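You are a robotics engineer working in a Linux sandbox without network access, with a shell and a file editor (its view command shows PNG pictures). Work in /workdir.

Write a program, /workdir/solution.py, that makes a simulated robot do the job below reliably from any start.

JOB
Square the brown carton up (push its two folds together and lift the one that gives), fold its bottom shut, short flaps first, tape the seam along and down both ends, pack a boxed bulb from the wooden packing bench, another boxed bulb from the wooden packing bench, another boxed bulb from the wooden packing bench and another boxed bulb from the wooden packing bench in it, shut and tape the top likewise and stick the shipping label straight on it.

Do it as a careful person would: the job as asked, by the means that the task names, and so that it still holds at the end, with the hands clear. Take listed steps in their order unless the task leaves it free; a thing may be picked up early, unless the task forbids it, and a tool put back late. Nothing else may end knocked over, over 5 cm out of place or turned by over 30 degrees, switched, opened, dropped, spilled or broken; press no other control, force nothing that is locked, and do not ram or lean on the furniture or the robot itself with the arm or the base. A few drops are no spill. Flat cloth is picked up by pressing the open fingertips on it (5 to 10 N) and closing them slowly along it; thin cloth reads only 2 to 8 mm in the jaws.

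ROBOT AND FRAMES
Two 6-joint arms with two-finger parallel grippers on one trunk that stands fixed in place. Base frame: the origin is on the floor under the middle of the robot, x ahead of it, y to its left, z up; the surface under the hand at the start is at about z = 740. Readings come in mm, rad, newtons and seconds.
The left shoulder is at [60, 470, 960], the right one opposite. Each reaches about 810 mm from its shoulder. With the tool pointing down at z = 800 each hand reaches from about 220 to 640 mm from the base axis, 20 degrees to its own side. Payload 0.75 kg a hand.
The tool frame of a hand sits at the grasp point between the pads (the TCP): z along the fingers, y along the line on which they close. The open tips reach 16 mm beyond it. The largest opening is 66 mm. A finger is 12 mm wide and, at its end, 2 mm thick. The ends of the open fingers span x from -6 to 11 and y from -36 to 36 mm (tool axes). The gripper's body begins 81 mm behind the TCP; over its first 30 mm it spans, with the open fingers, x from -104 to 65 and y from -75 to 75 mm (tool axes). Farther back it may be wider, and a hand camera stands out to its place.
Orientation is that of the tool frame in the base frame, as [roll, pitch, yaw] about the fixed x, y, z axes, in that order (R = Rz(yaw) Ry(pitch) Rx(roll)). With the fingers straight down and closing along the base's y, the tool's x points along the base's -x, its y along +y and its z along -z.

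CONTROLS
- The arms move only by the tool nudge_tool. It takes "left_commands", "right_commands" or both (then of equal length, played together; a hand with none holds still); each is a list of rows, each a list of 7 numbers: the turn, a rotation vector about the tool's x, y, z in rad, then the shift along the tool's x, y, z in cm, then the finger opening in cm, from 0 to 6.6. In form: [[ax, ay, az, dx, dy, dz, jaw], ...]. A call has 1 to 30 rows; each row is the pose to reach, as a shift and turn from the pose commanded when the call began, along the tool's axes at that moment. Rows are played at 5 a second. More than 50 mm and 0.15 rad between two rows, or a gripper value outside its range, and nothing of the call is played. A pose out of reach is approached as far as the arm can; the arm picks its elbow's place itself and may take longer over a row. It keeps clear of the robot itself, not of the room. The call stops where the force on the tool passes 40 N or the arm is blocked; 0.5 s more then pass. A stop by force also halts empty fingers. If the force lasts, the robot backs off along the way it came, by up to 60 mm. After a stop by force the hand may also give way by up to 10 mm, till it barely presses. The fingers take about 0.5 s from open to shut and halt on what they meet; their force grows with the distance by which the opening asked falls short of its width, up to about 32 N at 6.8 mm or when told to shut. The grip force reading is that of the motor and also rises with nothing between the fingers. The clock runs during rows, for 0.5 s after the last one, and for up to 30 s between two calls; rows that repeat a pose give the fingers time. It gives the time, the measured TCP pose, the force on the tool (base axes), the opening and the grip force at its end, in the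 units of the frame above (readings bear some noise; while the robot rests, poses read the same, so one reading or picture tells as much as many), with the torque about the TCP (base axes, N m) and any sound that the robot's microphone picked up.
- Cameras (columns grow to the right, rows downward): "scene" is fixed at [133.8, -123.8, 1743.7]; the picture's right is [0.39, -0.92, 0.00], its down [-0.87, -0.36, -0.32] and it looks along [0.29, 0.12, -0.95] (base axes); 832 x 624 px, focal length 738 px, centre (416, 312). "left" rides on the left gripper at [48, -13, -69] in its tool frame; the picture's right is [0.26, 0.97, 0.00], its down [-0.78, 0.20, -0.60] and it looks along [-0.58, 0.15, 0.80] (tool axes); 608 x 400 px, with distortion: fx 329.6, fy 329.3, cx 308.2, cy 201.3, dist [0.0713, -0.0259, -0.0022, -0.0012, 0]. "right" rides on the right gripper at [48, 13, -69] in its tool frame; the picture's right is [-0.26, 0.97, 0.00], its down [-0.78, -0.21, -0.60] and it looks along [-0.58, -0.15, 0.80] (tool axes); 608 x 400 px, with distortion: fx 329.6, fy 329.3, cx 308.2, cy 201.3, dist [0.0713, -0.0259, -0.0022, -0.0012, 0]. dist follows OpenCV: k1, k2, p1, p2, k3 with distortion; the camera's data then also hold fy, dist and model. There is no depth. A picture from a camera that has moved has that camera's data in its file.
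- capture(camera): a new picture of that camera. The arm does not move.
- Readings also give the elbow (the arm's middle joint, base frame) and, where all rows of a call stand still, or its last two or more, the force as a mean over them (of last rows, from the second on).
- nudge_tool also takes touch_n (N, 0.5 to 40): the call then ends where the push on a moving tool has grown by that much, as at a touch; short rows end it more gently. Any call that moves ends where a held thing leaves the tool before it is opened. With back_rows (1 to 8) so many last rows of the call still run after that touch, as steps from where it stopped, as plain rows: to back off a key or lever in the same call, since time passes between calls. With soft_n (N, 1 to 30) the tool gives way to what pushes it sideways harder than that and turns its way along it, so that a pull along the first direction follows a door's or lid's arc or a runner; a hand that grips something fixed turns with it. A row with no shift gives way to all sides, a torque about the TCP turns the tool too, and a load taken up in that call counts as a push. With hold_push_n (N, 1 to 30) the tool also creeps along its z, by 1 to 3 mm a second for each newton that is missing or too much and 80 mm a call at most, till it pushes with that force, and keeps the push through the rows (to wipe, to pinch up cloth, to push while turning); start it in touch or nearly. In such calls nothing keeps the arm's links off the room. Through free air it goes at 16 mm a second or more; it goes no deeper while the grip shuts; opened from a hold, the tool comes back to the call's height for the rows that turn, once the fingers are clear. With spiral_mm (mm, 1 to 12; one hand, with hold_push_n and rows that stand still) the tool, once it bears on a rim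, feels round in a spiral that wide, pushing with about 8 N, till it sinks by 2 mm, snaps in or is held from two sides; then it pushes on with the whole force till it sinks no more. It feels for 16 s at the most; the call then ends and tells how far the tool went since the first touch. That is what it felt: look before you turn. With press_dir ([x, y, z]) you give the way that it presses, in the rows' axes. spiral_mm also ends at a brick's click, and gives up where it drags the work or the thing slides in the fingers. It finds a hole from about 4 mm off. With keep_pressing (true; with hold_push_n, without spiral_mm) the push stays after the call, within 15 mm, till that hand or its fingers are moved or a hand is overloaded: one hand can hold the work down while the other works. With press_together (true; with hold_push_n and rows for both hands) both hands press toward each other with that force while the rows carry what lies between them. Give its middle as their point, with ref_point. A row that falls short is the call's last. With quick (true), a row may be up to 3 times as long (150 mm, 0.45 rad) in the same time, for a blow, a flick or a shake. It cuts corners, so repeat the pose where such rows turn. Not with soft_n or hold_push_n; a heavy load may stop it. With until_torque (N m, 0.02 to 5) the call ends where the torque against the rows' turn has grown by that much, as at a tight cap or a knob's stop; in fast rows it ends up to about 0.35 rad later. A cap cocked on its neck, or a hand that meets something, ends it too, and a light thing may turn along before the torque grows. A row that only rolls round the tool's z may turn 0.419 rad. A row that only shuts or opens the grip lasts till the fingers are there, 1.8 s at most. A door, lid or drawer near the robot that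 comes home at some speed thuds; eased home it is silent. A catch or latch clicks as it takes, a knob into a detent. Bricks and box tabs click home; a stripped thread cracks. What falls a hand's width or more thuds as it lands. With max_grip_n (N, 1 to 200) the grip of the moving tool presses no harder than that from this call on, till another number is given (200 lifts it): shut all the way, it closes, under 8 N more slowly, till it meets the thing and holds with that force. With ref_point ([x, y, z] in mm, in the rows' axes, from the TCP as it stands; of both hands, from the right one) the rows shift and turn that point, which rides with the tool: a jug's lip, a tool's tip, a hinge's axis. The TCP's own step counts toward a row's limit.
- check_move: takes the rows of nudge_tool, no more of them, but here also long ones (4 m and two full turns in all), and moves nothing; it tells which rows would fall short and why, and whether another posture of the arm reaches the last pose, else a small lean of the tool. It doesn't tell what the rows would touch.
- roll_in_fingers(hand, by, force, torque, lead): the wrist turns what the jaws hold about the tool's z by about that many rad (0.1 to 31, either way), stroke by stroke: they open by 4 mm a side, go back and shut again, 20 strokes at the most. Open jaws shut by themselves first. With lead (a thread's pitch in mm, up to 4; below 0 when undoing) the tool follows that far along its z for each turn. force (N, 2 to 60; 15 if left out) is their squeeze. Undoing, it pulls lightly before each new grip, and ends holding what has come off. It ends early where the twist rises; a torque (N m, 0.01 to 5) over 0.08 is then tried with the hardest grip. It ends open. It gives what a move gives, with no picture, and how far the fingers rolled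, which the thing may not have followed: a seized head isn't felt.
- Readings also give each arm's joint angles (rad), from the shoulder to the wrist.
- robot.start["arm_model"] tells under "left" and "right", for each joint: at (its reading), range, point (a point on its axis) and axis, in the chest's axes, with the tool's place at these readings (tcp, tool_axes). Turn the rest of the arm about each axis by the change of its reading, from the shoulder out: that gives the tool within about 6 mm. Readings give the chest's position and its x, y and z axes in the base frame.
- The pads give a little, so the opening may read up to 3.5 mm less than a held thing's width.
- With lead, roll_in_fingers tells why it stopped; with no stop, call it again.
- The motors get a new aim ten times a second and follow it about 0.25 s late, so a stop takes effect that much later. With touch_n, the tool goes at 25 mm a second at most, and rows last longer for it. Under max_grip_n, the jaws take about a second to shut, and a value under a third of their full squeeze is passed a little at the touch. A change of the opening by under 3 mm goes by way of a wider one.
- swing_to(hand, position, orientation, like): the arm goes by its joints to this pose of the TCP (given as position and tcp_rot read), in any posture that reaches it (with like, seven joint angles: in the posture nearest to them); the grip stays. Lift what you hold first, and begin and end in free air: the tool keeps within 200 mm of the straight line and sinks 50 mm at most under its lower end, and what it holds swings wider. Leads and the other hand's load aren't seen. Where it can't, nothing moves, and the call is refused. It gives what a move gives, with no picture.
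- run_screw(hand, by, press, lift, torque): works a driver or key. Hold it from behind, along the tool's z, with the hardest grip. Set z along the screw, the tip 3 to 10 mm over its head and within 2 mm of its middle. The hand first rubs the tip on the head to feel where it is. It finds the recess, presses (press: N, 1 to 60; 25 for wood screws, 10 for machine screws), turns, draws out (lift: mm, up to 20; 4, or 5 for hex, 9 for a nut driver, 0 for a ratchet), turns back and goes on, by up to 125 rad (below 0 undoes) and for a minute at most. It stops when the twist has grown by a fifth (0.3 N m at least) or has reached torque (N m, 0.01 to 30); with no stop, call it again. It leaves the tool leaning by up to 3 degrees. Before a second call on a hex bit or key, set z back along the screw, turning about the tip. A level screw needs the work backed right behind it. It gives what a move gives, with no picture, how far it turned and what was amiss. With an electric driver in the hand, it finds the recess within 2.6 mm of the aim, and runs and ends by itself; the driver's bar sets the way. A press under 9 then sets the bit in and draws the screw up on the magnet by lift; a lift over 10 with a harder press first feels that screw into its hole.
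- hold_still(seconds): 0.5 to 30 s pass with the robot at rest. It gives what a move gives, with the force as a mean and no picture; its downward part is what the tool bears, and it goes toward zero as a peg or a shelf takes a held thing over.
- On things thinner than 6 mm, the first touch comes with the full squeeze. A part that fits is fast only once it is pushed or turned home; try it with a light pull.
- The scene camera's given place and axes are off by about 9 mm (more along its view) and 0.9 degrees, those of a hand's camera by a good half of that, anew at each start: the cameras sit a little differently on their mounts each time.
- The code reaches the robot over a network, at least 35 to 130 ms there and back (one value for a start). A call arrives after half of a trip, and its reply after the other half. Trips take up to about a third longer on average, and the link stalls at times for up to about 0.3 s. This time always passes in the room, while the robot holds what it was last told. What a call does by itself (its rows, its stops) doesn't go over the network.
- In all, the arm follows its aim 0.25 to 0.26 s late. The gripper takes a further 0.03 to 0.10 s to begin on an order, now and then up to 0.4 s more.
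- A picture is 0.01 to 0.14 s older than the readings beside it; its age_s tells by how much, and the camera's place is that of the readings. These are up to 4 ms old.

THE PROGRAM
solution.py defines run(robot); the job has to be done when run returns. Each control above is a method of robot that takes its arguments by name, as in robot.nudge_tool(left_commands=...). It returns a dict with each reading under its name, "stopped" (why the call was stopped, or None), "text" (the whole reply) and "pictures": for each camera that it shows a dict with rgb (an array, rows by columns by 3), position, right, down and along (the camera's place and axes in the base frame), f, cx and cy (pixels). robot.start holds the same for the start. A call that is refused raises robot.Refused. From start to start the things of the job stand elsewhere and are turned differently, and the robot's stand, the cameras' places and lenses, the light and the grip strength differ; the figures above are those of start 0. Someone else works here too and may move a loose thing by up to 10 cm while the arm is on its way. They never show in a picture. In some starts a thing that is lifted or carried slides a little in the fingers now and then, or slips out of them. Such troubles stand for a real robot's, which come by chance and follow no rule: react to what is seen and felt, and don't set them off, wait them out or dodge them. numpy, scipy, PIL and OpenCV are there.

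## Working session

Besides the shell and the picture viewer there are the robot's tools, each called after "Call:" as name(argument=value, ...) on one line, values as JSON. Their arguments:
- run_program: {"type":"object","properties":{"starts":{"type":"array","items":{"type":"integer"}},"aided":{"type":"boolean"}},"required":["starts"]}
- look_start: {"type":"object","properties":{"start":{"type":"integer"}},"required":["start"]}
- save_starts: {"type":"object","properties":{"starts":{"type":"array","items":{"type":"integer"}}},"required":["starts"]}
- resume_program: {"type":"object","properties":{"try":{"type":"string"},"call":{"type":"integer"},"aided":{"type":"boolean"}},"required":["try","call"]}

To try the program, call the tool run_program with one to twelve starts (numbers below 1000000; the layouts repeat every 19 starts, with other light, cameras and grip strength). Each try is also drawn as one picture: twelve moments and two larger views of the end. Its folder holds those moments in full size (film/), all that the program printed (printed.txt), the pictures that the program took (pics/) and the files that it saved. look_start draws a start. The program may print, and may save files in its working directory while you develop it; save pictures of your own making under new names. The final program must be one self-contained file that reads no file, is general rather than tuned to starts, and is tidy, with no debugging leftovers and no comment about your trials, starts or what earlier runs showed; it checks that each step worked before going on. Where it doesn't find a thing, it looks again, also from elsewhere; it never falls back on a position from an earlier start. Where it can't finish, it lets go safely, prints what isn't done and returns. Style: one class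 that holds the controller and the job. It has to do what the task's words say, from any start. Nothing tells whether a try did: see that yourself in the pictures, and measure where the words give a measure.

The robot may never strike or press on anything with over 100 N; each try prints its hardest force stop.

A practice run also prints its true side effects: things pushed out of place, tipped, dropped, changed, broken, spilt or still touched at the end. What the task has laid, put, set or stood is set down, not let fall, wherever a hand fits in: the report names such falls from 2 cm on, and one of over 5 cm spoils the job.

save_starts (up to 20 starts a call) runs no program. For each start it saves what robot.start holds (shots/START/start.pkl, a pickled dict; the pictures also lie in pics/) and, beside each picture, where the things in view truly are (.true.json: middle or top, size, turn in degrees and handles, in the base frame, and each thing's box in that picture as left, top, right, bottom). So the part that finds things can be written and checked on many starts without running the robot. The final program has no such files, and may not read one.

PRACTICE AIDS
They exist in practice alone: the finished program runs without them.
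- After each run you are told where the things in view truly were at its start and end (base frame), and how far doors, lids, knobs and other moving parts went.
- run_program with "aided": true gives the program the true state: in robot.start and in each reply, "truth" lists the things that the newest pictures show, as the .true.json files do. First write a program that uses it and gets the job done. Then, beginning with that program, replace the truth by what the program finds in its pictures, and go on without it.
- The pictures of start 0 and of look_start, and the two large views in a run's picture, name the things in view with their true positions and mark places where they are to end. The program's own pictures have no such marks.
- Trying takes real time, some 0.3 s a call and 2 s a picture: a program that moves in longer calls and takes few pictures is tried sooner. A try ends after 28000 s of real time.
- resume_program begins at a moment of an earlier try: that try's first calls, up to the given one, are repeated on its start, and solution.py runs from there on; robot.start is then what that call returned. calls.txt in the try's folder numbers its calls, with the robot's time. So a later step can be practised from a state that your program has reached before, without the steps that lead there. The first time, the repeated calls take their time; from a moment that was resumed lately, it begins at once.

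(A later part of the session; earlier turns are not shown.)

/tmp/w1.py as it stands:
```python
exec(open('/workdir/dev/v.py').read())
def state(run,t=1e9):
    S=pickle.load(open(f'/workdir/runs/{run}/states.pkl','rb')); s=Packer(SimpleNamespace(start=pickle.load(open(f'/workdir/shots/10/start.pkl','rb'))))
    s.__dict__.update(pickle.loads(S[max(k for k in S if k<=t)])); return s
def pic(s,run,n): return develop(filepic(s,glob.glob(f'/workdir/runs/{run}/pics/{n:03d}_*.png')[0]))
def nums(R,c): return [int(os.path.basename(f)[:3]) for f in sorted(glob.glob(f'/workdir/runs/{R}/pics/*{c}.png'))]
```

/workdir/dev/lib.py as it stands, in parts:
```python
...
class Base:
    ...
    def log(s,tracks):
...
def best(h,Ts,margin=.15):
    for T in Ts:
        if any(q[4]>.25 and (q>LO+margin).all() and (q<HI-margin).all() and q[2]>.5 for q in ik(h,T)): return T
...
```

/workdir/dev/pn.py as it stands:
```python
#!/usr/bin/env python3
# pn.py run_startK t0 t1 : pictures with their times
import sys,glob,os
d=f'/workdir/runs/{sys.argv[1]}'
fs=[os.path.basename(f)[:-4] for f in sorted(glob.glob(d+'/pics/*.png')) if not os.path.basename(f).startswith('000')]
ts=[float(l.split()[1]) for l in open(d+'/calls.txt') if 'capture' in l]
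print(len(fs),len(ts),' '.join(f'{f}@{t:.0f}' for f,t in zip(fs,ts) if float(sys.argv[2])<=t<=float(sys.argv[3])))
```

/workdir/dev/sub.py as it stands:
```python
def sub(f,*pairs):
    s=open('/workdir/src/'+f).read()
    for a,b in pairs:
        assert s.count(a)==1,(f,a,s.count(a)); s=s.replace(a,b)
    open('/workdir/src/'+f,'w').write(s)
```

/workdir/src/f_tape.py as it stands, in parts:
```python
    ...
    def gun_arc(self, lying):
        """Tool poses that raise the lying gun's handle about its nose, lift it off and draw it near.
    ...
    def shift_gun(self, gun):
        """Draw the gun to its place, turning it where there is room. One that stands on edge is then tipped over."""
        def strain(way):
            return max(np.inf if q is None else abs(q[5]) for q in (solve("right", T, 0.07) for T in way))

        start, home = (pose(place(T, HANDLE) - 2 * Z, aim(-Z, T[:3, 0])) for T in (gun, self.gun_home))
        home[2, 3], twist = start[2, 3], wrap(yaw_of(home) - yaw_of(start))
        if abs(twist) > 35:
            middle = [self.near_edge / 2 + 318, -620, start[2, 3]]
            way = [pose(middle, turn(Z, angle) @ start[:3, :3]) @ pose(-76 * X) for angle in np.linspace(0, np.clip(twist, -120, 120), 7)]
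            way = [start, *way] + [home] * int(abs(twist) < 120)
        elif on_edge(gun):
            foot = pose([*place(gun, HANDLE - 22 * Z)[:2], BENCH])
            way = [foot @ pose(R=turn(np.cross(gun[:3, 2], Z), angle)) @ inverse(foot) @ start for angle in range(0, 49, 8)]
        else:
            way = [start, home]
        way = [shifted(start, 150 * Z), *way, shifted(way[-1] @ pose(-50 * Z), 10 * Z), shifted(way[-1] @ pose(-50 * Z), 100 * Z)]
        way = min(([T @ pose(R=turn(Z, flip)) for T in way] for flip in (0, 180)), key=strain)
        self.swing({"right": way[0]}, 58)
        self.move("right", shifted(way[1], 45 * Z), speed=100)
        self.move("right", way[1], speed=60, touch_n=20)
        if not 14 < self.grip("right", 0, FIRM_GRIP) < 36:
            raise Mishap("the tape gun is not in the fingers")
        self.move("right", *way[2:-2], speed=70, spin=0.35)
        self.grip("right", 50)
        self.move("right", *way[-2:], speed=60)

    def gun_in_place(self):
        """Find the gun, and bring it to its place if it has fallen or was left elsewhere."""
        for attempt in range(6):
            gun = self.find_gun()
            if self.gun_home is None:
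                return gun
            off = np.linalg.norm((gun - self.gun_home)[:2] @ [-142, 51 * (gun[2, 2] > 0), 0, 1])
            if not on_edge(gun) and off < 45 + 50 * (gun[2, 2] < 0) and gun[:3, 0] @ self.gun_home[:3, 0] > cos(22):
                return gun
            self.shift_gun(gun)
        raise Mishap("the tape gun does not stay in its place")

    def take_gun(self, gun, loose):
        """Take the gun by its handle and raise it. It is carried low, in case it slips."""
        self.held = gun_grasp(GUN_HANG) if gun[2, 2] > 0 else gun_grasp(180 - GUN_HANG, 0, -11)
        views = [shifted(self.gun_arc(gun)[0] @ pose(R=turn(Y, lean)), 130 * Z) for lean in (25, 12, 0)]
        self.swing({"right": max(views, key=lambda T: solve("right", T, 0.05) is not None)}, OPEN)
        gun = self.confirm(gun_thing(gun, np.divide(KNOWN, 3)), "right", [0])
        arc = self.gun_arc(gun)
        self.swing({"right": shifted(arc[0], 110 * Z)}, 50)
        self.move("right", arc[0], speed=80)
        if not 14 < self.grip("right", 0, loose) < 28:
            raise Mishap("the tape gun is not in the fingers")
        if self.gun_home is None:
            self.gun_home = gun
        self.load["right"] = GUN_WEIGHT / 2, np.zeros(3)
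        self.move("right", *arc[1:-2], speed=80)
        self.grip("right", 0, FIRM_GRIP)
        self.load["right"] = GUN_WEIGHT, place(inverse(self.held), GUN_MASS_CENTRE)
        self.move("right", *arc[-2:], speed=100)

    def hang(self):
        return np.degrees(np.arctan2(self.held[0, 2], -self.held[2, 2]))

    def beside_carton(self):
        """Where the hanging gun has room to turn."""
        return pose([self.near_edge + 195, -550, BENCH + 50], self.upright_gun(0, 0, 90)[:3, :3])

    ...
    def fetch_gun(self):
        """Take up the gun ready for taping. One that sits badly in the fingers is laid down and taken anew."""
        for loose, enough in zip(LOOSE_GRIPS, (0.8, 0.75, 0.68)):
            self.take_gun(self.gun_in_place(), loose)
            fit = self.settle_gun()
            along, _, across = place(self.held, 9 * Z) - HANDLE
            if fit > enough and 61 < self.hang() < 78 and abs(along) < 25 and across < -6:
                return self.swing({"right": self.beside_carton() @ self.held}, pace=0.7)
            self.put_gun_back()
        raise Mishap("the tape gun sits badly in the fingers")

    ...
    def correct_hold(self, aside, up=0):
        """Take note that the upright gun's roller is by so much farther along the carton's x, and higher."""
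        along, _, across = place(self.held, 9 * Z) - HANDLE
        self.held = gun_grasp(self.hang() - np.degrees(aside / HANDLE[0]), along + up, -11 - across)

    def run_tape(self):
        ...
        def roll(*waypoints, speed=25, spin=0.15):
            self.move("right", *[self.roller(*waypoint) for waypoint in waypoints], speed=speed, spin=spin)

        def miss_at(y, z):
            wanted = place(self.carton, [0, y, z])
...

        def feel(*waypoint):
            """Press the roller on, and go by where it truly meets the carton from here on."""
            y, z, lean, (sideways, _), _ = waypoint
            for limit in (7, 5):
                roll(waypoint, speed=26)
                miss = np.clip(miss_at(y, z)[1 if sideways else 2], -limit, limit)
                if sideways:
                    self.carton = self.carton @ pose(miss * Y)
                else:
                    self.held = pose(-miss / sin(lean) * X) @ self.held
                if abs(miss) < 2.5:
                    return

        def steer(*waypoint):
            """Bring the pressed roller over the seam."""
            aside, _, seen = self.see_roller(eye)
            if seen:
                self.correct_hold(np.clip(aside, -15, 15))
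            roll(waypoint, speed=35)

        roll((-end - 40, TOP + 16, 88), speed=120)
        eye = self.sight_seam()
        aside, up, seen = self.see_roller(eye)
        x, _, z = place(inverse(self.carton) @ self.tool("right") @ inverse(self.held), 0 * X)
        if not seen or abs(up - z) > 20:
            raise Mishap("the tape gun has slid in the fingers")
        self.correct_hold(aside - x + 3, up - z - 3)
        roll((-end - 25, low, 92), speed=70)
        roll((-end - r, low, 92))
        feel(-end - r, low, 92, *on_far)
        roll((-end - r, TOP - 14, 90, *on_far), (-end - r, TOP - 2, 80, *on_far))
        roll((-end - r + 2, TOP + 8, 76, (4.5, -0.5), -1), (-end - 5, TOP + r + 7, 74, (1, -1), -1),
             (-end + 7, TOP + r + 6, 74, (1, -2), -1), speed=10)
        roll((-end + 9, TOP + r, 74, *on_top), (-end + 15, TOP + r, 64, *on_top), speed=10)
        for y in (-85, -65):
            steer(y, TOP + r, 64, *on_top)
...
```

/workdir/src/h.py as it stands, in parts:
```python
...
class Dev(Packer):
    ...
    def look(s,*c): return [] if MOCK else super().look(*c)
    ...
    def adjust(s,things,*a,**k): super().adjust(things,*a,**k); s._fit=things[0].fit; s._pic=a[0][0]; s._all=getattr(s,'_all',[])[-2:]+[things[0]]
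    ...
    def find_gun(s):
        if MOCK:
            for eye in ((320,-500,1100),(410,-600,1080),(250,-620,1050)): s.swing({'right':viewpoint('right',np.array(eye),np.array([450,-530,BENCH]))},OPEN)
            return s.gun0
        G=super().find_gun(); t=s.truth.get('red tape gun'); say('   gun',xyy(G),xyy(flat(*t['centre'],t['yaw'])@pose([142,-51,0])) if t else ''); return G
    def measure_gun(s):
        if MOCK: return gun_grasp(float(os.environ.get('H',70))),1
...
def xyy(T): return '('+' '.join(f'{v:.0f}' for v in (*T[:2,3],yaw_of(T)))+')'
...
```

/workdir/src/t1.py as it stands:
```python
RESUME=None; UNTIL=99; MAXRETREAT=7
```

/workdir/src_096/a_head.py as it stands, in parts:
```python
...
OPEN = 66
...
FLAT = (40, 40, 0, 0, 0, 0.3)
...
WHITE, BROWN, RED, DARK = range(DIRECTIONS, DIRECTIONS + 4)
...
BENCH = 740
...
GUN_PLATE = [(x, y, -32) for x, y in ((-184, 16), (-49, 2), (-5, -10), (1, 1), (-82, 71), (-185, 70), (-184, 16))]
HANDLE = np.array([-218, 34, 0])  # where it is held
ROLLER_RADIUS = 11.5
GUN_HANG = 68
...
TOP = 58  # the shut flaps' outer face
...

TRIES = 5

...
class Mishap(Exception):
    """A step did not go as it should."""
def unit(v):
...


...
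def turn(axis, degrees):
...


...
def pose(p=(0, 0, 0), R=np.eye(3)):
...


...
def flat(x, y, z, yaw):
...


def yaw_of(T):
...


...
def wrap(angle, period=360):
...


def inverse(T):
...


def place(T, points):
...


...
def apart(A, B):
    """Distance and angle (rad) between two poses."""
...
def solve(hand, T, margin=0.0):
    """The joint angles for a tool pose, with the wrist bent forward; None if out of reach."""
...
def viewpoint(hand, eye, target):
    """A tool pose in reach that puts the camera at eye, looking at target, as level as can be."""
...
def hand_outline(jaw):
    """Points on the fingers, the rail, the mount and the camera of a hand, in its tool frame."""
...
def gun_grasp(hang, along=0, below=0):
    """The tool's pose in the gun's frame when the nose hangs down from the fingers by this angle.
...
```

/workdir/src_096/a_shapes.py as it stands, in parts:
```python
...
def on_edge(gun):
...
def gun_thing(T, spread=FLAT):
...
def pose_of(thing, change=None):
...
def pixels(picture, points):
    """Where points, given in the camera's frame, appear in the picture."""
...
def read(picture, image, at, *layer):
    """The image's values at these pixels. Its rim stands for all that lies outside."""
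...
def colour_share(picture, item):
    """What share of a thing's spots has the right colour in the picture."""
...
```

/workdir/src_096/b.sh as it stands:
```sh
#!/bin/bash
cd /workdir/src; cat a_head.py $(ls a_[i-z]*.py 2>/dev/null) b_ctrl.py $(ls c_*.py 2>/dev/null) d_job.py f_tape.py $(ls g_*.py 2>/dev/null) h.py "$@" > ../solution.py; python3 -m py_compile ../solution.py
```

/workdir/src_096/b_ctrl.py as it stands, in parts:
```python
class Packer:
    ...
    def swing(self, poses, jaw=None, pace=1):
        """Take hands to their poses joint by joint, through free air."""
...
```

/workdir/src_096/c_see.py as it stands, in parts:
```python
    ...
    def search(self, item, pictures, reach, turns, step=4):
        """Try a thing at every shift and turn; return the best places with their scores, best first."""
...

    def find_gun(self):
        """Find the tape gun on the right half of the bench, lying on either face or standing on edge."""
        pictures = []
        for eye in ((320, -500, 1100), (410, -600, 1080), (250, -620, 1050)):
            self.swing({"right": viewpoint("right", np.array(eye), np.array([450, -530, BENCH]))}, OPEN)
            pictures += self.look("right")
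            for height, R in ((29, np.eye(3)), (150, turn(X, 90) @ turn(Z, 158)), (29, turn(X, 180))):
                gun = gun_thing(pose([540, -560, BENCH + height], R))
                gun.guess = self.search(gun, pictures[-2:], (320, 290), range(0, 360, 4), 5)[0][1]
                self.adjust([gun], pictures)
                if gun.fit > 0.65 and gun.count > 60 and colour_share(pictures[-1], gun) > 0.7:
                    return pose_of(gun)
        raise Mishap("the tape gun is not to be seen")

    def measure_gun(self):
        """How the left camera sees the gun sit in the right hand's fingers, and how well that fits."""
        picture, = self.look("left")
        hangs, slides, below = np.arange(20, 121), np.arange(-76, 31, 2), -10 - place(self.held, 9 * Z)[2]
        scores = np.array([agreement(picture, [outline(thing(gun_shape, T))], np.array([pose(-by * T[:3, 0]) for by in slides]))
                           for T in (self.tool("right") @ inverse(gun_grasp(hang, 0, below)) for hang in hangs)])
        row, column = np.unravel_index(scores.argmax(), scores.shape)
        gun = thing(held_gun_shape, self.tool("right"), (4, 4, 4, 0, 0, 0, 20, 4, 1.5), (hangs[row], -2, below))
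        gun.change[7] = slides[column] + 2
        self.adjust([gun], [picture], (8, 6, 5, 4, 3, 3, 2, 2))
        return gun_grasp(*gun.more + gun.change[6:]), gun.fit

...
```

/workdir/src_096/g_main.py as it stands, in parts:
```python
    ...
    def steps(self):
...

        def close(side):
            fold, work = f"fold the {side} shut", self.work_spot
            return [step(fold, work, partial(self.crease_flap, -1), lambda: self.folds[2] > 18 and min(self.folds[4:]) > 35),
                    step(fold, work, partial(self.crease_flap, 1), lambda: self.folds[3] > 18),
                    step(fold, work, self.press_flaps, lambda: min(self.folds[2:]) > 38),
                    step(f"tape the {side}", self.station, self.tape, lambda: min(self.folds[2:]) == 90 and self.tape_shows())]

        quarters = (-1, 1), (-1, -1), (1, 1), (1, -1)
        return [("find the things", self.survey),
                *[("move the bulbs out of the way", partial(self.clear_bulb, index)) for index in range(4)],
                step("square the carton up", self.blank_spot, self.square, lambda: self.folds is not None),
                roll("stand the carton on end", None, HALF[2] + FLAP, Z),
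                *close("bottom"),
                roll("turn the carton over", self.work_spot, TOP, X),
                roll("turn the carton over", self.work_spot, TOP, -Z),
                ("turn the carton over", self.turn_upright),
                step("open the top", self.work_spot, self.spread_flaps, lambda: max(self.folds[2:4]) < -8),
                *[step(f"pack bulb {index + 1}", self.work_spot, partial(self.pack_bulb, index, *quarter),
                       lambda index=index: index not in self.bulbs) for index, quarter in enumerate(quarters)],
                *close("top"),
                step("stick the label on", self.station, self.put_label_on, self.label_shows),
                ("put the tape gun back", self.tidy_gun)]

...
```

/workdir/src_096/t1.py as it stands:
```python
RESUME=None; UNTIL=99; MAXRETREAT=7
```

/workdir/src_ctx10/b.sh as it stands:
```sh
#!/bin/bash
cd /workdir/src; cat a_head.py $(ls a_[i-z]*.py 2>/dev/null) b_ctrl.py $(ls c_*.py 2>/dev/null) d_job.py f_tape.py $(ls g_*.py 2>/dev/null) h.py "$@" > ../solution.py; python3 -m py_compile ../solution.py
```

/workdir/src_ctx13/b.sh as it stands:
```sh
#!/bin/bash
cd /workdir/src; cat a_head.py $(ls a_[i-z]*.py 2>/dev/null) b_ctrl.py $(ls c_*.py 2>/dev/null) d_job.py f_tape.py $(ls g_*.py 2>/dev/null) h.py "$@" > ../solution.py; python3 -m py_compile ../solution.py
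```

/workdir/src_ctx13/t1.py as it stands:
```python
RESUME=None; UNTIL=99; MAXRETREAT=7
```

View /tmp/m.png

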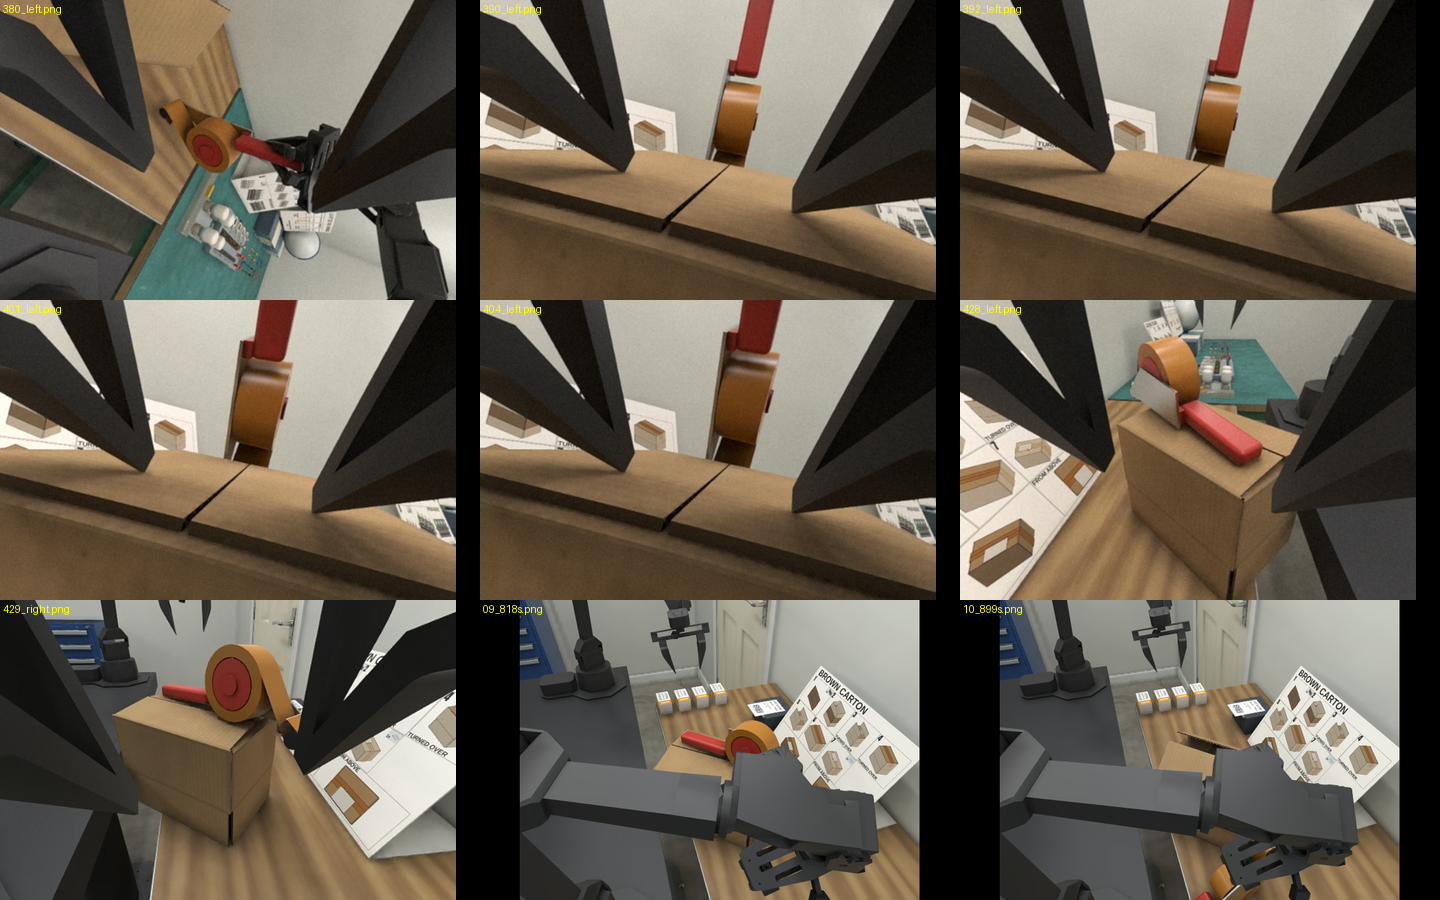

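```bash
cd /workdir; python3 dev/pn.py 096_start64 590 1220 | cut -c1-900; python3 - <<'E'
exec(open('/tmp/w1.py').read())
s=state('096_start64',600)
print(s.error['right'].round(3),s.near_edge)
for g in ((630,-592,-3),(630,-586,-1),(638,-592,-3)):
    G=flat(g[0],g[1],769,g[2]); s.held=gun_grasp(68); arc=s.gun_arc(G)
    print(g,'twist',round(wrap(yaw_of(arc[0])-yaw_of(G@gun_grasp(0)))),[T[:3,3].round() for T in arc[::3]],np.array([solve('right',T) for T in arc[::3]]).round(2))
E
```

```text
120 120 332_scene@596 340_left@612 341_right@612 342_scene@612 345_right@620 349_right@632 361_left@662 363_right@663 376_right@694 380_right@706 399_left@743 400_right@744 401_scene@744 404_right@752 407_right@762 410_right@776 421_left@803 422_right@803 423_scene@803 426_right@814 437_right@843 441_right@850 451_left@874 458_left@882 460_right@883 473_right@915 477_right@927 489_left@954 491_right@955 503_right@987 508_right@998 519_left@1025 522_left@1028 524_right@1029 544_left@1070 545_right@1070 546_scene@1070 549_right@1081 553_right@1093 564_left@1123 567_left@1125 571_left@1128 574_left@1130 576_right@1132 588_right@1163 592_right@1175 604_left@1201 607_left@1204 609_right@1206
[-0.  -0.  -0.   0.   0.   0.1  4.2 -0.8 -5.2  0.  -0.  -0. ] 205.88907283957548
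(630, -592, -3) twist 4 [array([ 414., -547.,  767.]), array([ 452., -549.,  876.]), array([ 538., -553.,  954.]), array([ 381., -560.,  999.])] [[-0.2  0.4  2.1  0.   0.7  2.9]
 [-0.2  0.3  1.8  0.   1.   2.9]
 [-0.2  0.5  1.3  0.   1.4  3. ]
 [-0.3 -0.1  1.9  0.   1.4  3. ]]
(630, -586, -1) twist 2 [array([ 413., -548.,  767.]), array([ 450., -549.,  876.]), array([ 537., -550.,  954.]), array([ 381., -560.,  999.])] [[-0.2  0.4  2.1  0.   0.6  2.9]
 [-0.2  0.3  1.8  0.   1.   2.9]
 [-0.2  0.5  1.3  0.   1.4  3. ]
 [-0.3 -0.1  1.9  0.   1.4  3. ]]
(638, -592, -3) twist 4 [array([ 422., -547.,  767.]), array([ 460., -549.,  876.]), array([ 546., -553.,  954.]), array([ 381., -560.,  999.])] [[-0.2  0.5  2.   0.   0.7  2.9]
 [-0.2  0.3  1.8  0.   1.   2.9]
 [-0.2  0.5  1.2  0.   1.4  3. ]
 [-0.3 -0.1  1.9  0.   1.4  3. ]]
```

```bash
cd /workdir; python3 - <<'E'
exec(open('/tmp/w1.py').read())
R='096_start64'; ims=[]
for n in (361,489,519,604):
    im=cv2.imread(f'runs/{R}/pics/{n}_left.png')[60:330,150:470]; ims.append(im)
r=[cv2.resize(cv2.imread(f'runs/{R}/pics/{n}_right.png'),(320,210)) for n in (363,491,524,609)]
cv2.imwrite('/tmp/m.png',np.vstack([np.hstack(ims),np.hstack(r)]))
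E
```

```text
(no output)
```

View /tmp/m.png

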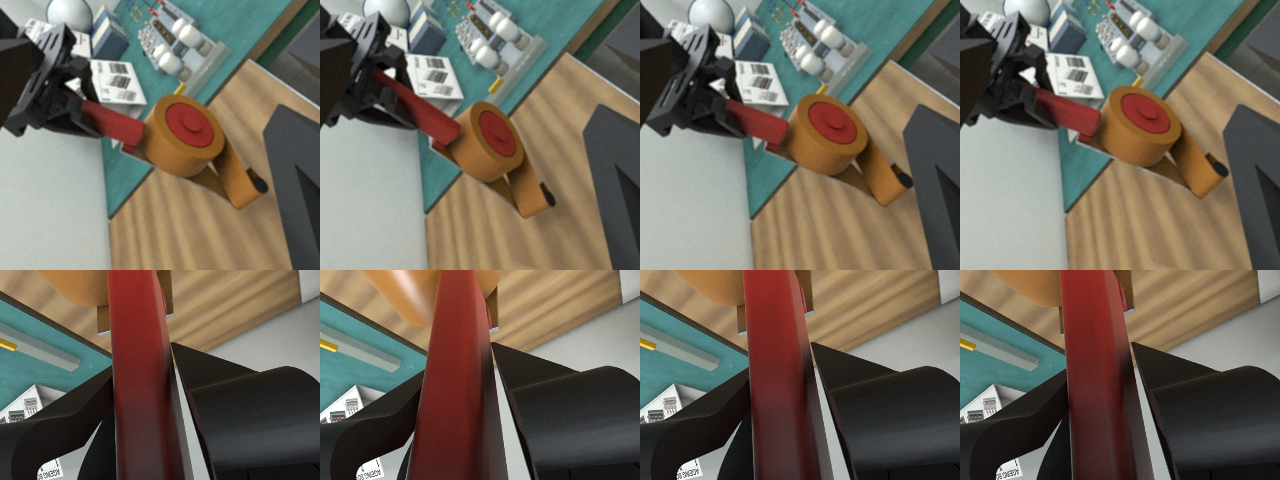

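```bash
cd /workdir; python3 - <<'E'
import glob,re,numpy as np
for f in sorted(glob.glob('runs/09[15]_*/log.txt')):
    cur=None
    for l in open(f):
        m=re.search(r'true \[(.*?)\] \[(.*?)\] roller',l)
        if m: last=[float(v) for v in m[1].split()+m[2].split()]
        if 'hold [' in l and cur is None: cur=[]
        m=re.search(r'feel \[(.*?)\] along (\S+) true roller \[(.*?)\] hang,pry \[(.*?)\]',l)
        if m and cur is not None: cur.append(m[4].split()[1])
        if cur and ('tape shows' in l): print(f.split('/')[1],'hang',last[0],'x',last[3],'pry',' '.join(cur),l.split()[-1]); cur=None
E
```

```text
091_start19 hang 72.0 x -220.4 pry -8 -7 -6 -1 -2 -4 -2 -2 False
091_start19 hang 76.9 x -221.0 pry -7 -7 -6 -2 7 8 9 True
091_start19 hang 68.1 x -222.7 pry -8 -6 -6 7 7 7 True
091_start20 hang 74.1 x -221.7 pry -8 -7 -7 -7 8 8 9 True
091_start22 hang 72.5 x -220.9 pry -8 -9 -6 -6 -6 -1 -2 -3 -1 -1 False
091_start22 hang 72.6 x -222.3 pry -9 -9 -7 -7 -7 -1 -2 -3 -2 -1 False
091_start22 hang 71.4 x -222.2 pry -8 -9 -7 -6 -7 -1 -2 -3 -2 -2 False
091_start22 hang 72.4 x -220.8 pry -8 -9 -7 -7 -6 -1 -3 -3 -2 -2 False
091_start22 hang 71.1 x -221.9 pry -8 -9 -6 -6 -6 -1 -2 9 10 10 True
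091_start22 hang 70.2 x -222.6 pry -9 -9 -6 -7 7 7 8 True
091_start24 hang 72.0 x -221.4 pry -7 -1 -2 -9 -9 -7 -8 -9 -8 -7 False
091_start24 hang 72.5 x -219.5 pry -6 -4 -6 7 8 True
091_start24 hang 73.1 x -221.3 pry -7 -7 -6 7 8 True
091_start29 hang 69.1 x -249.3 pry -8 -7 -7 -18 -20 -10 5 5 4 False
091_start31 hang 73.5 x -220.4 pry -7 -7 -6 8 8 True
091_start31 hang 73.1 x -220.2 pry -8 -9 -8 -7 -7 9 9 11 True
091_start33 hang 63.9 x -225.5 pry -8 -6 -7 7 7 8 True
091_start33 hang 64.9 x -225.1 pry -7 -6 -6 7 8 9 True
095_start36 hang 69.0 x -222.6 pry -7 -7 -6 8 9 9 True
095_start36 hang 66.9 x -223.5 pry -8 -6 -6 8 8 True
095_start37 hang 72.7 x -223.6 pry -7 -6 -7 6 7 7 True
095_start38 hang 71.1 x -223.4 pry -8 -6 -6 8 8 9 True
095_start38 hang 74.8 x -219.7 pry -7 -7 -7 8 9 9 True
095_start39 hang 73.1 x -219.6 pry -7 -6 -6 -6 8 8 10 False
095_start39 hang 70.5 x -224.4 pry -8 -7 -7 8 8 9 False
095_start39 hang 67.0 x -239.0 pry -10 -11 -7 -7 -7 True
095_start39 hang 72.7 x -222.0 pry -8 -9 -7 -6 7 8 9 True
095_start40 hang 72.9 x -220.6 pry -8 -6 -6 8 8 9 True
095_start40 hang 74.9 x -223.2 pry -8 -6 -6 8 7 9 True
095_start41 hang 58.3 x -227.4 pry -8 -7 -8 10 11 11 False
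095_start41 hang 64.4 x -237.4 pry -9 -10 -7 -7 7 7 9 True
095_start41 hang 65.1 x -223.2 pry -7 -6 -6 7 7 True
095_start42 hang 71.6 x -221.0 pry -7 -8 -7 -7 7 7 True
095_start43 hang 61.9 x -229.1 pry -7 -6 -6 7 8 8 True
095_start44 hang 59.0 x -218.9 pry -6 -5 -6 7 7 6 True
095_start44 hang 71.2 x -220.3 pry -6 -7 -6 -6 7 7 7 True
095_start45 hang 71.3 x -220.7 pry -7 -7 -6 7 8 False
095_start45 hang 55.6 x -217.1 pry -9 -10 -8 -8 -6 -5 7 8 True
```

```bash
cd /workdir; python3 - <<'E'
import glob,re,numpy as np
A=[]
for f in sorted(glob.glob('runs/09[156]_*/log.txt')):
    st=0
    for l in open(f):
        if 'roller [' in l and 'believed' in l and re.search(r'believed \[\s*\S+\s+-1[56]',l): st=1; cur=[]; up=re.search(r'roller \[(.*?)\].*believed \[(.*?)\]',l); continue
        m=re.search(r'feel \[(.*?)\]',l)
        if st==1 and m: cur.append(float(m[1].split()[1]))
        elif st==1 and 'roller' in l: A.append((f.split('/')[1][:3]+'_'+f.split('start')[1][:2],round(float(up[1].split()[1])-float(up[2].split()[2])),cur)); st=0
print(*A,sep='; ')
E
sed -n '/def station/,/^$/p;/def work_spot/,/^$/p;/def park/,/^$/p' src/d_job.py; cat dev/mock.py | head -50
```

```text
('095_36', 1, [-0.3]); ('095_36', 2, [0.5]); ('095_37', -3, [-0.6]); ('095_38', 1, [2.0]); ('095_38', 4, [0.2]); ('095_39', 4, [-0.1]); ('095_39', 0, [1.4]); ('095_39', -8, [10.4, 8.2]); ('095_39', -5, [4.4, 1.6]); ('095_40', 5, [1.3]); ('095_40', 5, [1.1]); ('095_41', -1, [0.3]); ('095_41', -10, [5.5, 3.6]); ('095_41', 2, [-2.1]); ('095_42', 1, [2.5, 0.5]); ('095_42', 3, [5.5, 5.4]); ('095_43', -3, [-0.3]); ('095_43', 2, [-0.9]); ('095_44', 4, [-2.2]); ('095_44', 5, [-2.9, -0.1]); ('095_45', 4, [2.2]); ('095_45', 5, [7.7, 7.6]); ('096_46', -1, [3.9, 2.2]); ('096_46', 2, [1.2]); ('096_47', 3, [1.9]);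 ('096_47', 4, [3.6, 0.6]); ('096_48', 1, [-1.5]); ('096_48', 3, [-4.0, 0.3]); ('096_49', 6, [0.2]); ('096_49', 6, [-0.4]); ('096_50', 2, [-0.4]); ('096_50', 3, [0.8]); ('096_51', 4, [-0.7]); ('096_52', -7, [25.5, 24.7]); ('096_54', 0, [-3.0, 0.5]); ('096_54', 3, [-4.6, 0.1])
    def park(self, *hands):
        self.swing({h: pose([300, 420 * SIDE[h], 1000], DOWN) for h in hands or HANDS})

    def work_spot(self, height):
        """Where both hands reach all round the carton."""
        return flat(max(378, self.near_edge + 128), min(15, self.left_end - 352), BENCH + height, 0)

    def station(self, height):
        """Where the gun can reach down both ends of the carton."""
        return flat(0.55 * self.near_edge + 247, -215, BENCH + height, 46)

# kinematic stand-in: python3 mock.py [start | run:time]
import sys,pickle,os,json,copy,numpy as np
from scipy.spatial.transform import Rotation as Rot
L={}; exec(open('/workdir/dev/lib.py').read().replace("_log=open(","_log=None and open("),L); pose,ik,fk=L['pose'],L['ik'],L['fk']
class Mock:
    class Refused(Exception): pass
    def __init__(s,st,truth):
        s.start=st; st['truth']=s.truth=truth; s.t=st['time']; s.n=0
        s.T={h:pose(st[h+'_position'],Rot.from_euler('xyz',st[h+'_tcp_rot']).as_matrix()) for h in('left','right')}
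        s.q={h:np.delete(st[h+'_joint angles'],2) for h in s.T}; s.j={h:st[h+'_opening'] for h in s.T}
    def reply(s,text='',pic=None):
        r={'stopped':None,'text':text,'time':s.t,'truth':s.truth,'pictures':{pic:dict(PICS[pic])} if pic else {}}; s.n+=1
        for h,T in s.T.items():
            r.update({h+'_position':list(T[:3,3]),h+'_tcp_rot':list(Rot.from_matrix(T[:3,:3]).as_euler('xyz')),h+'_ft_force':[0,0,0],h+'_moment':[0,0,0],h+'_opening':s.j[h],h+'_gripper_force':0,h+'_joint angles':list(np.insert(s.q[h],2,0))})
        return r
    def nudge_tool(s,left_commands=None,right_commands=None,**kw):
        text=''; json.dumps([left_commands,right_commands,kw])
        assert not(left_commands and right_commands) or len(left_commands)==len(right_commands)
        for h,rows in (('left',left_commands),('right',right_commands)):
            if not rows: continue
            assert len(rows)<=30; T0=s.T[h]
            for i,r in enumerate(rows):
                T=T0@pose(np.array(r[3:6])*10,Rot.from_rotvec(r[:3]).as_matrix()); D=L['inv'](s.T[h])@T
                assert np.linalg.norm(D[:3,3])<=50 and np.linalg.norm(L['rotvec'](D[:3,:3]))<=.15 and 0<=r[6]<=6.6,(h,i,D,r)
                qs=ik(h,T); q=min(qs,key=lambda q:np.abs(q-s.q[h]).max()) if qs else None
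                if q is None or np.abs(q-s.q[h]).max()>.9: print('MOCK',h,'out of reach',i,T[:3,3].round(),s.q[h].round(2),q); text=h+' hand out of reach'; break
                s.T[h]=T; s.q[h]=q; s.lim=kw.get('max_grip_n',getattr(s,'lim',200)); s.j[h]=max(r[6]*10,47.7*(s.lim==8 and h=='left'))
        s.t+=.2*len(left_commands or right_commands)+.6
        return s.reply(text)
    def swing_to(s,hand,position,orientation,like=None):
        T=pose(position,Rot.from_euler('xyz',orientation).as_matrix()); ref=np.delete(like,2) if like is not None else s.q[hand]
        s.q[hand]=min(ik(hand,T),key=lambda q:np.abs(q-ref).sum()); s.T[hand]=T; s.t+=3; return s.reply()
    def capture(s,camera): return s.reply(pic=camera)
    def hold_still(s,seconds): s.t+=seconds; return s.reply()
a=sys.argv[1] if len(sys.argv)>1 else '10'
k=a if a.isdigit() else '10'
st=pickle.load(open(f'/workdir/shots/{k}/start.pkl','rb')); PICS=st['pictures']
truth=json.load(open(f'/workdir/shots/{k}/pics/000_scene.true.json'))['things']
if '@' in a: st['time']=float(a[1:])
if ':' in a:
    import glob
    run,t=a.split(':'); rec=pickle.load(open(glob.glob(f'/workdir/runs/{run}_*/rec.pkl')[0],'rb'))
    r=[x for x in (y[1] for y in rec) if x['time']<=float(t)+.1][-1]; st=dict(r,pictures=PICS); truth=r.get('truth',[])
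os.makedirs('/tmp/mock',exist_ok=True); os.chdir('/tmp/mock')
G={'__name__':'s'}; exec(compile(open('/workdir/solution.py').read(),'solution.py','exec'),G)
m=Mock(st,truth); G['run'](m); print('mock done',m.n,'calls',round(m.t-st['time']),'s')
```

```bash
cd /workdir/src; python3 - <<'E'
exec(open('/workdir/dev/sub.py').read())
sub('a_head.py',("HANDLE = np.array([-218, 34, 0])  # where it is held","HANDLE = np.array([-226, 34, 0])  # where it is held: far enough back for its end to pass between the fingers"),
 ("TRIES = 5","TRIES = 7"))
s=open('c_see.py').read()
i=s.index('    def find_gun(self):'); j=s.index('    def measure_gun(self):')
s=s[:i]+'''    def reddest_place(self, pictures):
        """Where the pictures show red over the right half of the bench, else its middle."""
        grid = np.array(list(product(range(170, 800, 8), np.arange(self.left_end - 1200, 0, 8), [BENCH + 40])))
        red = np.any([read(picture, picture.layers[RED], pixels(picture, place(inverse(picture.pose), grid))) > 0
                      for picture in pictures], axis=0)
        return np.median(grid[red], axis=0) if red.sum() > 5 else np.array([450, -530, BENCH])

    def find_gun(self):
        """Find the tape gun, however it has come to rest. Later looks go by its red parts and allow for a tilt."""
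        rests = ((29, np.eye(3)), (150, turn(X, 90) @ turn(Z, 158)), (29, turn(X, 180)), (12, turn(X, 90) @ turn(Z, -129)))
        pictures = []
        for attempt, offset in enumerate(((-130, 30, 1100), (-110, -30, 1200), (-20, -150, 1160), (-190, -90, 1150), (-60, 40, 1180))):
            target = self.reddest_place(pictures[-2:] if attempt > 2 else pictures) if pictures else np.array([450, -530, BENCH])
            eye = np.clip(target * [1, 1, 0] + offset, [220, -660, 0], [420, -300, 2000])
            self.swing({"right": viewpoint("right", eye, target + 45 * (attempt > 0) * unit(target - eye) * [2, 2, 0])}, OPEN)
            pictures += self.look("right")
            for height, R in rests:
                gun = gun_thing(pose([*target[:2], BENCH + height], R), np.add(FLAT, (attempt > 2) * np.array([0, 0, 20, 0.3, 0.3, 0])))
                gun.guess = self.search(gun, pictures[-2:], (340, 310), range(0, 360, 4), 5)[0][1]
                self.adjust([gun], [copy(picture) for picture in pictures[-2:]])
                if gun.fit > min(0.65, 0.85 - 0.08 * attempt) and gun.count > 60 and colour_share(pictures[-1], gun) > 0.7:
                    return pose_of(gun)
        raise Mishap("the tape gun is not to be seen")

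'''+s[j:]
open('c_see.py','w').write(s)
sub('f_tape.py',
 ("start, home = (pose(place(T, HANDLE) - 2 * Z, aim","start, home = (pose(place(T, HANDLE - 12 * X) - 2 * Z, aim"),
 ("@ pose(-76 * X) for angle","@ pose(-96 * X) for angle"),
 ("        elif on_edge(gun):\n","        elif on_edge(gun) and apart(start, home)[0] < 60:\n"),
 ("if not on_edge(gun) and off < 45","if abs(gun[2, 2]) > 0.97 and off < 45"),
 ("self.held = gun_grasp(GUN_HANG) if gun[2, 2] > 0","self.held = gun_grasp(GUN_HANG - 4) if gun[2, 2] > 0"),
 ("""            along, _, across = place(self.held, 9 * Z) - HANDLE
            if fit > enough and 61 < self.hang() < 78 and abs(along) < 25 and across < -6:""","""            if fit > enough and 61 < self.hang() < 78 and self.grip_in_place():"""),
 ("""    def beside_carton(self):""","""    def grip_in_place(self):
        along, _, across = place(self.held, 9 * Z) - HANDLE
        return -18 < along < 25 and across < -6

    def beside_carton(self):"""),
 ("""                if abs(miss) < 2.5:
                    return
""","""                if abs(miss) < 2.5:
                    return
            if y < -end and miss_at(y, z)[1] > 16:
                raise Mishap("the roller does not meet the carton")
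"""),
 ("roll((-end - 40, TOP + 16, 88), speed=120)","roll((-end - 40, TOP + 42, 88), speed=120)"),
 ("""        if not seen or abs(up - z) > 20:
            raise Mishap("the tape gun has slid in the fingers")
        self.correct_hold(aside - x + 3, up - z - 3)
""","""        if seen:
            self.correct_hold(aside - x + 3, up - z - 3)
        if not seen or up < TOP + r + 6 or not self.grip_in_place():
            raise Mishap("the tape gun has slid in the fingers")
"""))
sub('g_main.py',("""        def close(side):
            fold, work""","""        def close(side):
            fold, work"""),
 ("""                *close("bottom"),
""","""                *close("bottom"),
                ("put the tape gun back", self.tidy_gun),
"""))
sub('h.py',("""            for eye in ((320,-500,1100),(410,-600,1080),(250,-620,1050)): s.swing""","""            for eye in ((320,-500,1100),): s.swing"""))
E
cat > /tmp/v.py <<'E'
exec(open('/tmp/w1.py').read())
bad=0;n=0;Q=[]
for tx,ty in product(range(170,800,45),range(-850,1,50)):
    target=np.array([tx,ty,780.])
    for attempt,offset in enumerate(((-130, 30, 1100), (-110, -30, 1200), (-20, -150, 1160), (-190, -90, 1150), (-60, 40, 1180))):
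        if not attempt: continue
        eye = np.clip(target * [1, 1, 0] + offset, [220, -660, 0], [420, -300, 2000]); n+=1
        try:
            T=viewpoint("right", eye, target + 45 * unit(target - eye) * [2, 2, 0]); Q.append([*solve('right',T),place(T,hand_outline(66))[:,2].min(),place(T,hand_outline(66))[:,0].min()])
        except Mishap: bad+=1; print(tx,ty,attempt,end='; ')
print(bad,n); print(np.percentile(Q,[0,5,50,95,100],axis=0).round(2))
E
./b.sh t1.py; cat ../dev/v.py | head -20; cd ..; python3 /tmp/v.py | cut -c1-1500
```

```text
import sys,pickle,glob,json,time,os
S='/workdir/src/'
exec(compile(''.join(open(f).read() for f in [S+'a_head.py']+sorted(glob.glob(S+'a_[i-z]*.py'))+[S+'b_ctrl.py']+sorted(glob.glob(S+'c_*.py'))+[S+'d_job.py',S+'f_tape.py']+sorted(glob.glob(S+'g_*.py'))),'src','exec'))
np.set_printoptions(precision=1,suppress=True,linewidth=200)
L={}; exec(open('/workdir/dev/layouts.py').read().replace("__name__=='__main__'","0"),L)
def truth(k):
    o,b=L['things'](k%19); lw=o.get('left wall',o.get('back wall')); yaw=np.degrees(np.arctan2(-lw['axis'][1],-lw['axis'][0])); t=o['shipping label']
    return flat(*lw['centre'][:2],740,yaw)@pose([0,-120 if 'left wall' in o else 80,0]),[flat(*t['centre'],t['yaw']) for t in b],flat(*t['centre'],t['yaw']+90)
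def xyy(T): return np.r_[T[:2,3],yaw_of(T)]
def draw(p,things,scale=1,crop=None):
    im=cv2.resize(p.rgb[...,::-1],None,fx=scale,fy=scale,interpolation=cv2.INTER_CUBIC if scale>1 else cv2.INTER_AREA); Q=np.vstack([outline(t)[0] for t in things])
    _,P,ac=in_view(p,Q,Q,6); uv=pixels(p,place(inverse(p.pose),P)); miss,cl=nearest_edges(p,uv,ac,2); fr=read(p,p.free,uv)
    for u,m,c,f in zip(uv,miss,cl,fr):
        if f: cv2.circle(im,tuple(int(v) for v in ((u+.5)*scale-.5)*16),int(12*max(scale,1)**.5),(0,255,0) if c>.1 and abs(m)<1.6 else (255,0,255),-1,cv2.LINE_AA,4)
    return im if crop is None else im[int(crop[1]*scale):int(crop[3]*scale),int(crop[0]*scale):int(crop[2]*scale)]
def mont(ims,cols):
    h=max(i.shape[0] for i in ims); w=max(i.shape[1] for i in ims); W=np.zeros((h*((len(ims)+cols-1)//cols),w*cols,3),'u1')
    for j,i in enumerate(ims): W[(j//cols)*h:(j//cols)*h+i.shape[0],(j%cols)*w:(j%cols)*w+i.shape[1]]=i
    cv2.imwrite('/tmp/m.png',W)
def load(k):
0 1008
[[  -1.3   -1.     0.6   -0.6    1.1   -3.  1043.5   50. ]
 [  -0.9   -0.6    0.8   -0.3    1.5   -1.7 1053.4  120.8]
 [   0.     0.1    1.3   -0.     1.8   -0.6 1076.3  318.4]
 [   0.9    0.4    2.1    0.3    2.1    0.5 1116.4  401.8]
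 [   1.3    0.5    2.3    0.5    2.1    2.9 1125.9  407.5]]
```

```bash
cd /workdir/src; python3 - <<'E'
exec(open('/workdir/dev/sub.py').read())
s=open('c_see.py').read()
i=s.index('    def reddest_place(self'); j=s.index('    def measure_gun(self):')
s=s[:i]+'''    def reddest_place(self, pictures):
        """Where the pictures show red over the right half of the bench, else its middle."""
        grid = np.array(list(product(range(170, 800, 8), np.arange(self.left_end - 1200, 0, 8), [BENCH + 40])))
        red = [point for picture in pictures
               for point in grid[read(picture, picture.layers[RED], pixels(picture, place(inverse(picture.pose), grid))) > 0]]
        return np.median(red, axis=0) if len(red) > 5 else np.array([400, -530, BENCH])

    def find_gun(self):
        """Find the tape gun, however it has come to rest. Later looks go by its red parts and allow for a tilt."""
        rests = ((29, np.eye(3)), (150, turn(X, 90) @ turn(Z, 158)), (29, turn(X, 180)), (12, turn(X, 90) @ turn(Z, -129)))
        offsets = ((-130, 30, 1100), (-140, -30, 1200), (-60, -150, 1160), (-220, -90, 1150), (-100, 40, 1180))
        pictures = []
        for attempt, offset in enumerate(offsets):
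            target = self.reddest_place(pictures) + 50 * X
            eye = np.clip(target * [1, 1, 0] + offset, [255, -660, 0], [420, -300, 2000])
            self.swing({"right": viewpoint("right", eye, target)}, OPEN)
            pictures = pictures[-1:] + self.look("right")
            spread = np.add(FLAT, (0, 0, 20, 0.3, 0.3, 0)) if attempt > 2 else FLAT
            for height, R in rests:
                gun = gun_thing(pose([*target[:2], BENCH + height], R), spread)
                gun.guess = self.search(gun, pictures, (320, 290), range(0, 360, 4), 5)[0][1]
                self.adjust([gun], [copy(picture) for picture in pictures])
                if gun.fit > min(0.65, 0.85 - 0.08 * attempt) and gun.count > 60 and colour_share(pictures[-1], gun) > 0.7:
                    return pose_of(gun)
        raise Mishap("the tape gun is not to be seen")

'''+s[j:]
open('c_see.py','w').write(s)
E
cat > /tmp/v.py <<'E'
exec(open('/tmp/w1.py').read())
ims=[]
rests = ((29, np.eye(3)), (150, turn(X, 90) @ turn(Z, 158)), (29, turn(X, 180)), (12, turn(X, 90) @ turn(Z, -129)))
print((rests[3][1].T@-Z).round(2),(rests[1][1].T@-Z).round(2))
for R,ns in (('096_start51',(574,577,580)),('096_start52',(446,449,452)),('096_start64',(404,407,410))):
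    s=state(R); P=[pic(s,R,n) for n in ns]
    for k in (1,3):
        pictures=P[max(k-2,0):k]; target=s.reddest_place(pictures)+50*X; best=None; o=[]
        for height,Rr in rests:
            gun = gun_thing(pose([*target[:2], BENCH + height], Rr), FLAT)
            gun.guess = s.search(gun, pictures, (320, 290), range(0, 360, 4), 5)[0][1]
            s.adjust([gun], [copy(p) for p in pictures]); c=colour_share(pictures[-1],gun); o.append(f'{gun.fit:.2f}/{gun.count:.0f}/{c:.2f}')
            if best is None or gun.fit*c>best[0]: best=gun.fit*c,gun
        print(R,k,(target-50*X).round(),o,xyy(pose_of(best[1])))
        ims.append(draw(pictures[-1],[best[1]],.7))
mont(ims[::2]+ims[1::2],3)
E
cd ..; python3 /tmp/v.py
```

```text
[ 0.8  0.6 -0. ] [-0.4  0.9 -0. ]
096_start51 1 [ 642. -633.  780.] ['0.44/75/1.00', '0.50/104/1.00', '0.53/68/0.92', '0.76/63/1.00'] [ 528.2 -747.8   -6.1]
096_start51 3 [ 730. -561.  780.] ['0.36/122/1.00', '0.47/70/1.00', '0.50/104/0.80', '0.86/66/1.00'] [ 531.6 -751.1   -5.4]
096_start52 1 [ 290. -433.  780.] ['0.58/57/0.00', '0.58/55/0.00', '0.60/60/0.82', '0.68/28/0.00'] [ 531.8 -373.9   -6.5]
096_start52 3 [ 246. -449.  780.] ['0.34/85/0.00', '0.72/60/1.00', '0.46/112/0.75', '0.49/70/0.00'] [ 420.6 -382.7  -71.1]
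096_start64 1 [ 362. -466.  780.] ['0.37/82/0.33', '0.47/72/0.44', '0.75/59/1.00', '0.74/39/0.00'] [ 422.6 -329.8 -147.2]
096_start64 3 [ 250. -482.  780.] ['0.50/154/0.62', '0.56/81/1.00', '0.69/98/1.00', '0.60/93/1.00'] [ 410.8 -337.4 -146.4]
```

View /tmp/m.png

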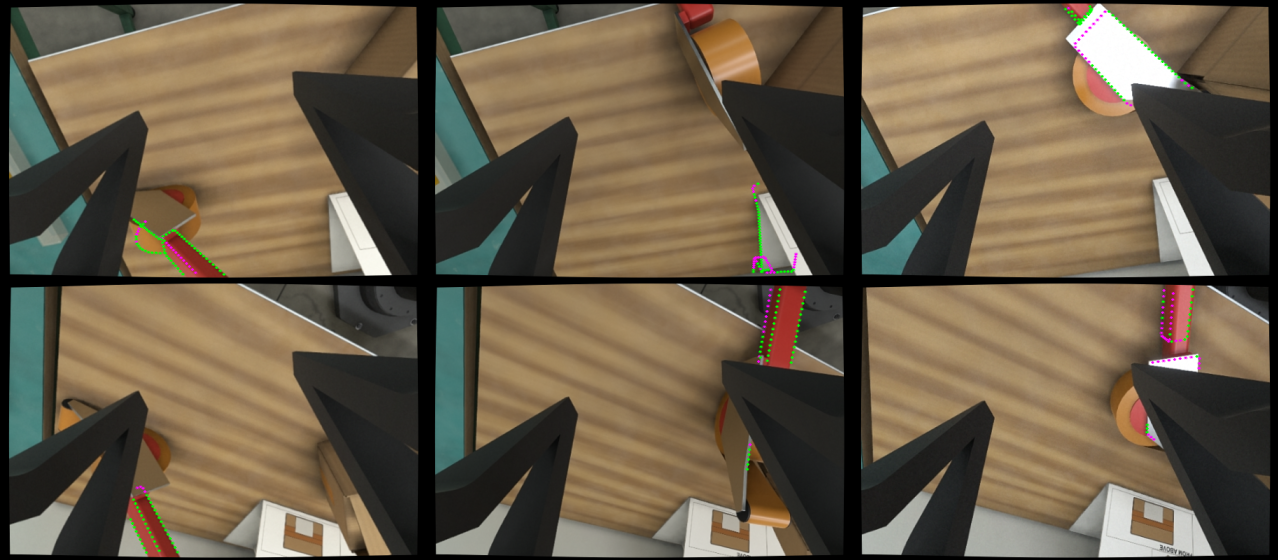

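```bash
cd /workdir/src; ./b.sh t1.py; for c in "10 61 424,-548,5" "1 78 424,-548,5" "5 70 484,-548,-5" "7 78 490,-548,-3" "13 62 500,-560,-14" "0 77 400,-520,10"; do set -- $c; echo "K=$1 H=$2 G=$3"; K=$1 H=$2 G=$3 python3 ../dev/mock.py 10 2>&1 | grep -v "^==\|hover\|tape shows\|locate" | grep -i "gun\|tape\|UNREACH\|RETREAT\|MOCK\|FAIL" | sort -u | cut -c1-170 | head -14; done
```

```text
K=10 H=61 G=424,-548,5
  ! put_gun_back:1577 gun low 1
  ! put_gun_back:1578 gun low 1
  ! take_gun:1410 right joints [-0.27 -0.07  1.44  0.    1.36  2.97] [0.03 0.26 1.85 0.   1.45 2.99]; gun low 15
FAILED tape the bottom
RETREAT s.Mishap: the tape gun sits badly in the fingers ['tape:1596', 'fetch_gun:1449']
Trying to tape the bottom: the tape gun sits badly in the fingers
mock done 605 calls 1700 s
K=1 H=78 G=424,-548,5
  ! put_gun_back:1577 gun low 1
  ! put_gun_back:1578 gun low 1
  ! take_gun:1410 gun low 15
FAILED tape the bottom
RETREAT s.Mishap: the tape gun sits badly in the fingers ['tape:1596', 'fetch_gun:1449']
Trying to tape the bottom: the tape gun sits badly in the fingers
mock done 906 calls 2111 s
K=5 H=70 G=484,-548,-5
  ! take_gun:1410 gun low 15
RETREAT s.Mishap: a pose is out of reach ['tape:1598', 'run_tape:1525', 'roll:1497', 'move:1959', 'move:623', 'follow:620', 'play:1874', 'play:583']
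RETREAT s.Mishap: the roller does not meet the carton ['tape:1598', 'run_tape:1535', 'feel:1516']
Trying to tape the bottom: a pose is out of reach
Trying to tape the top: the roller does not meet the carton
UNREACHABLE right 12 13 [530 -337 1212] [ 0.26  0.22 -0.94] wrist 613.0
mock done 351 calls 899 s
K=7 H=78 G=490,-548,-3
  ! put_gun_back:1577 gun low 1
  ! put_gun_back:1578 gun low 1
  ! take_gun:1410 gun low 15
FAILED tape the bottom
RETREAT s.Mishap: the tape gun sits badly in the fingers ['tape:1596', 'fetch_gun:1449']
Trying to tape the bottom: the tape gun sits badly in the fingers
mock done 925 calls 2139 s
K=13 H=62 G=500,-560,-14
  ! take_gun:1410 gun low 15
RETREAT s.Mishap: the roller does not meet the carton ['tape:1598', 'run_tape:1535', 'feel:1516']
Trying to tape the bottom: the roller does not meet the carton
Trying to tape the top: the roller does not meet the carton
mock done 356 calls 907 s
K=0 H=77 G=400,-520,10
  ! take_gun:1410 gun low 15
RETREAT s.Mishap: the roller does not meet the carton ['tape:1598', 'run_tape:1535', 'feel:1516']
Trying to tape the bottom: the roller does not meet the carton
Trying to tape the top: the roller does not meet the carton
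mock done 384 calls 932 s
```

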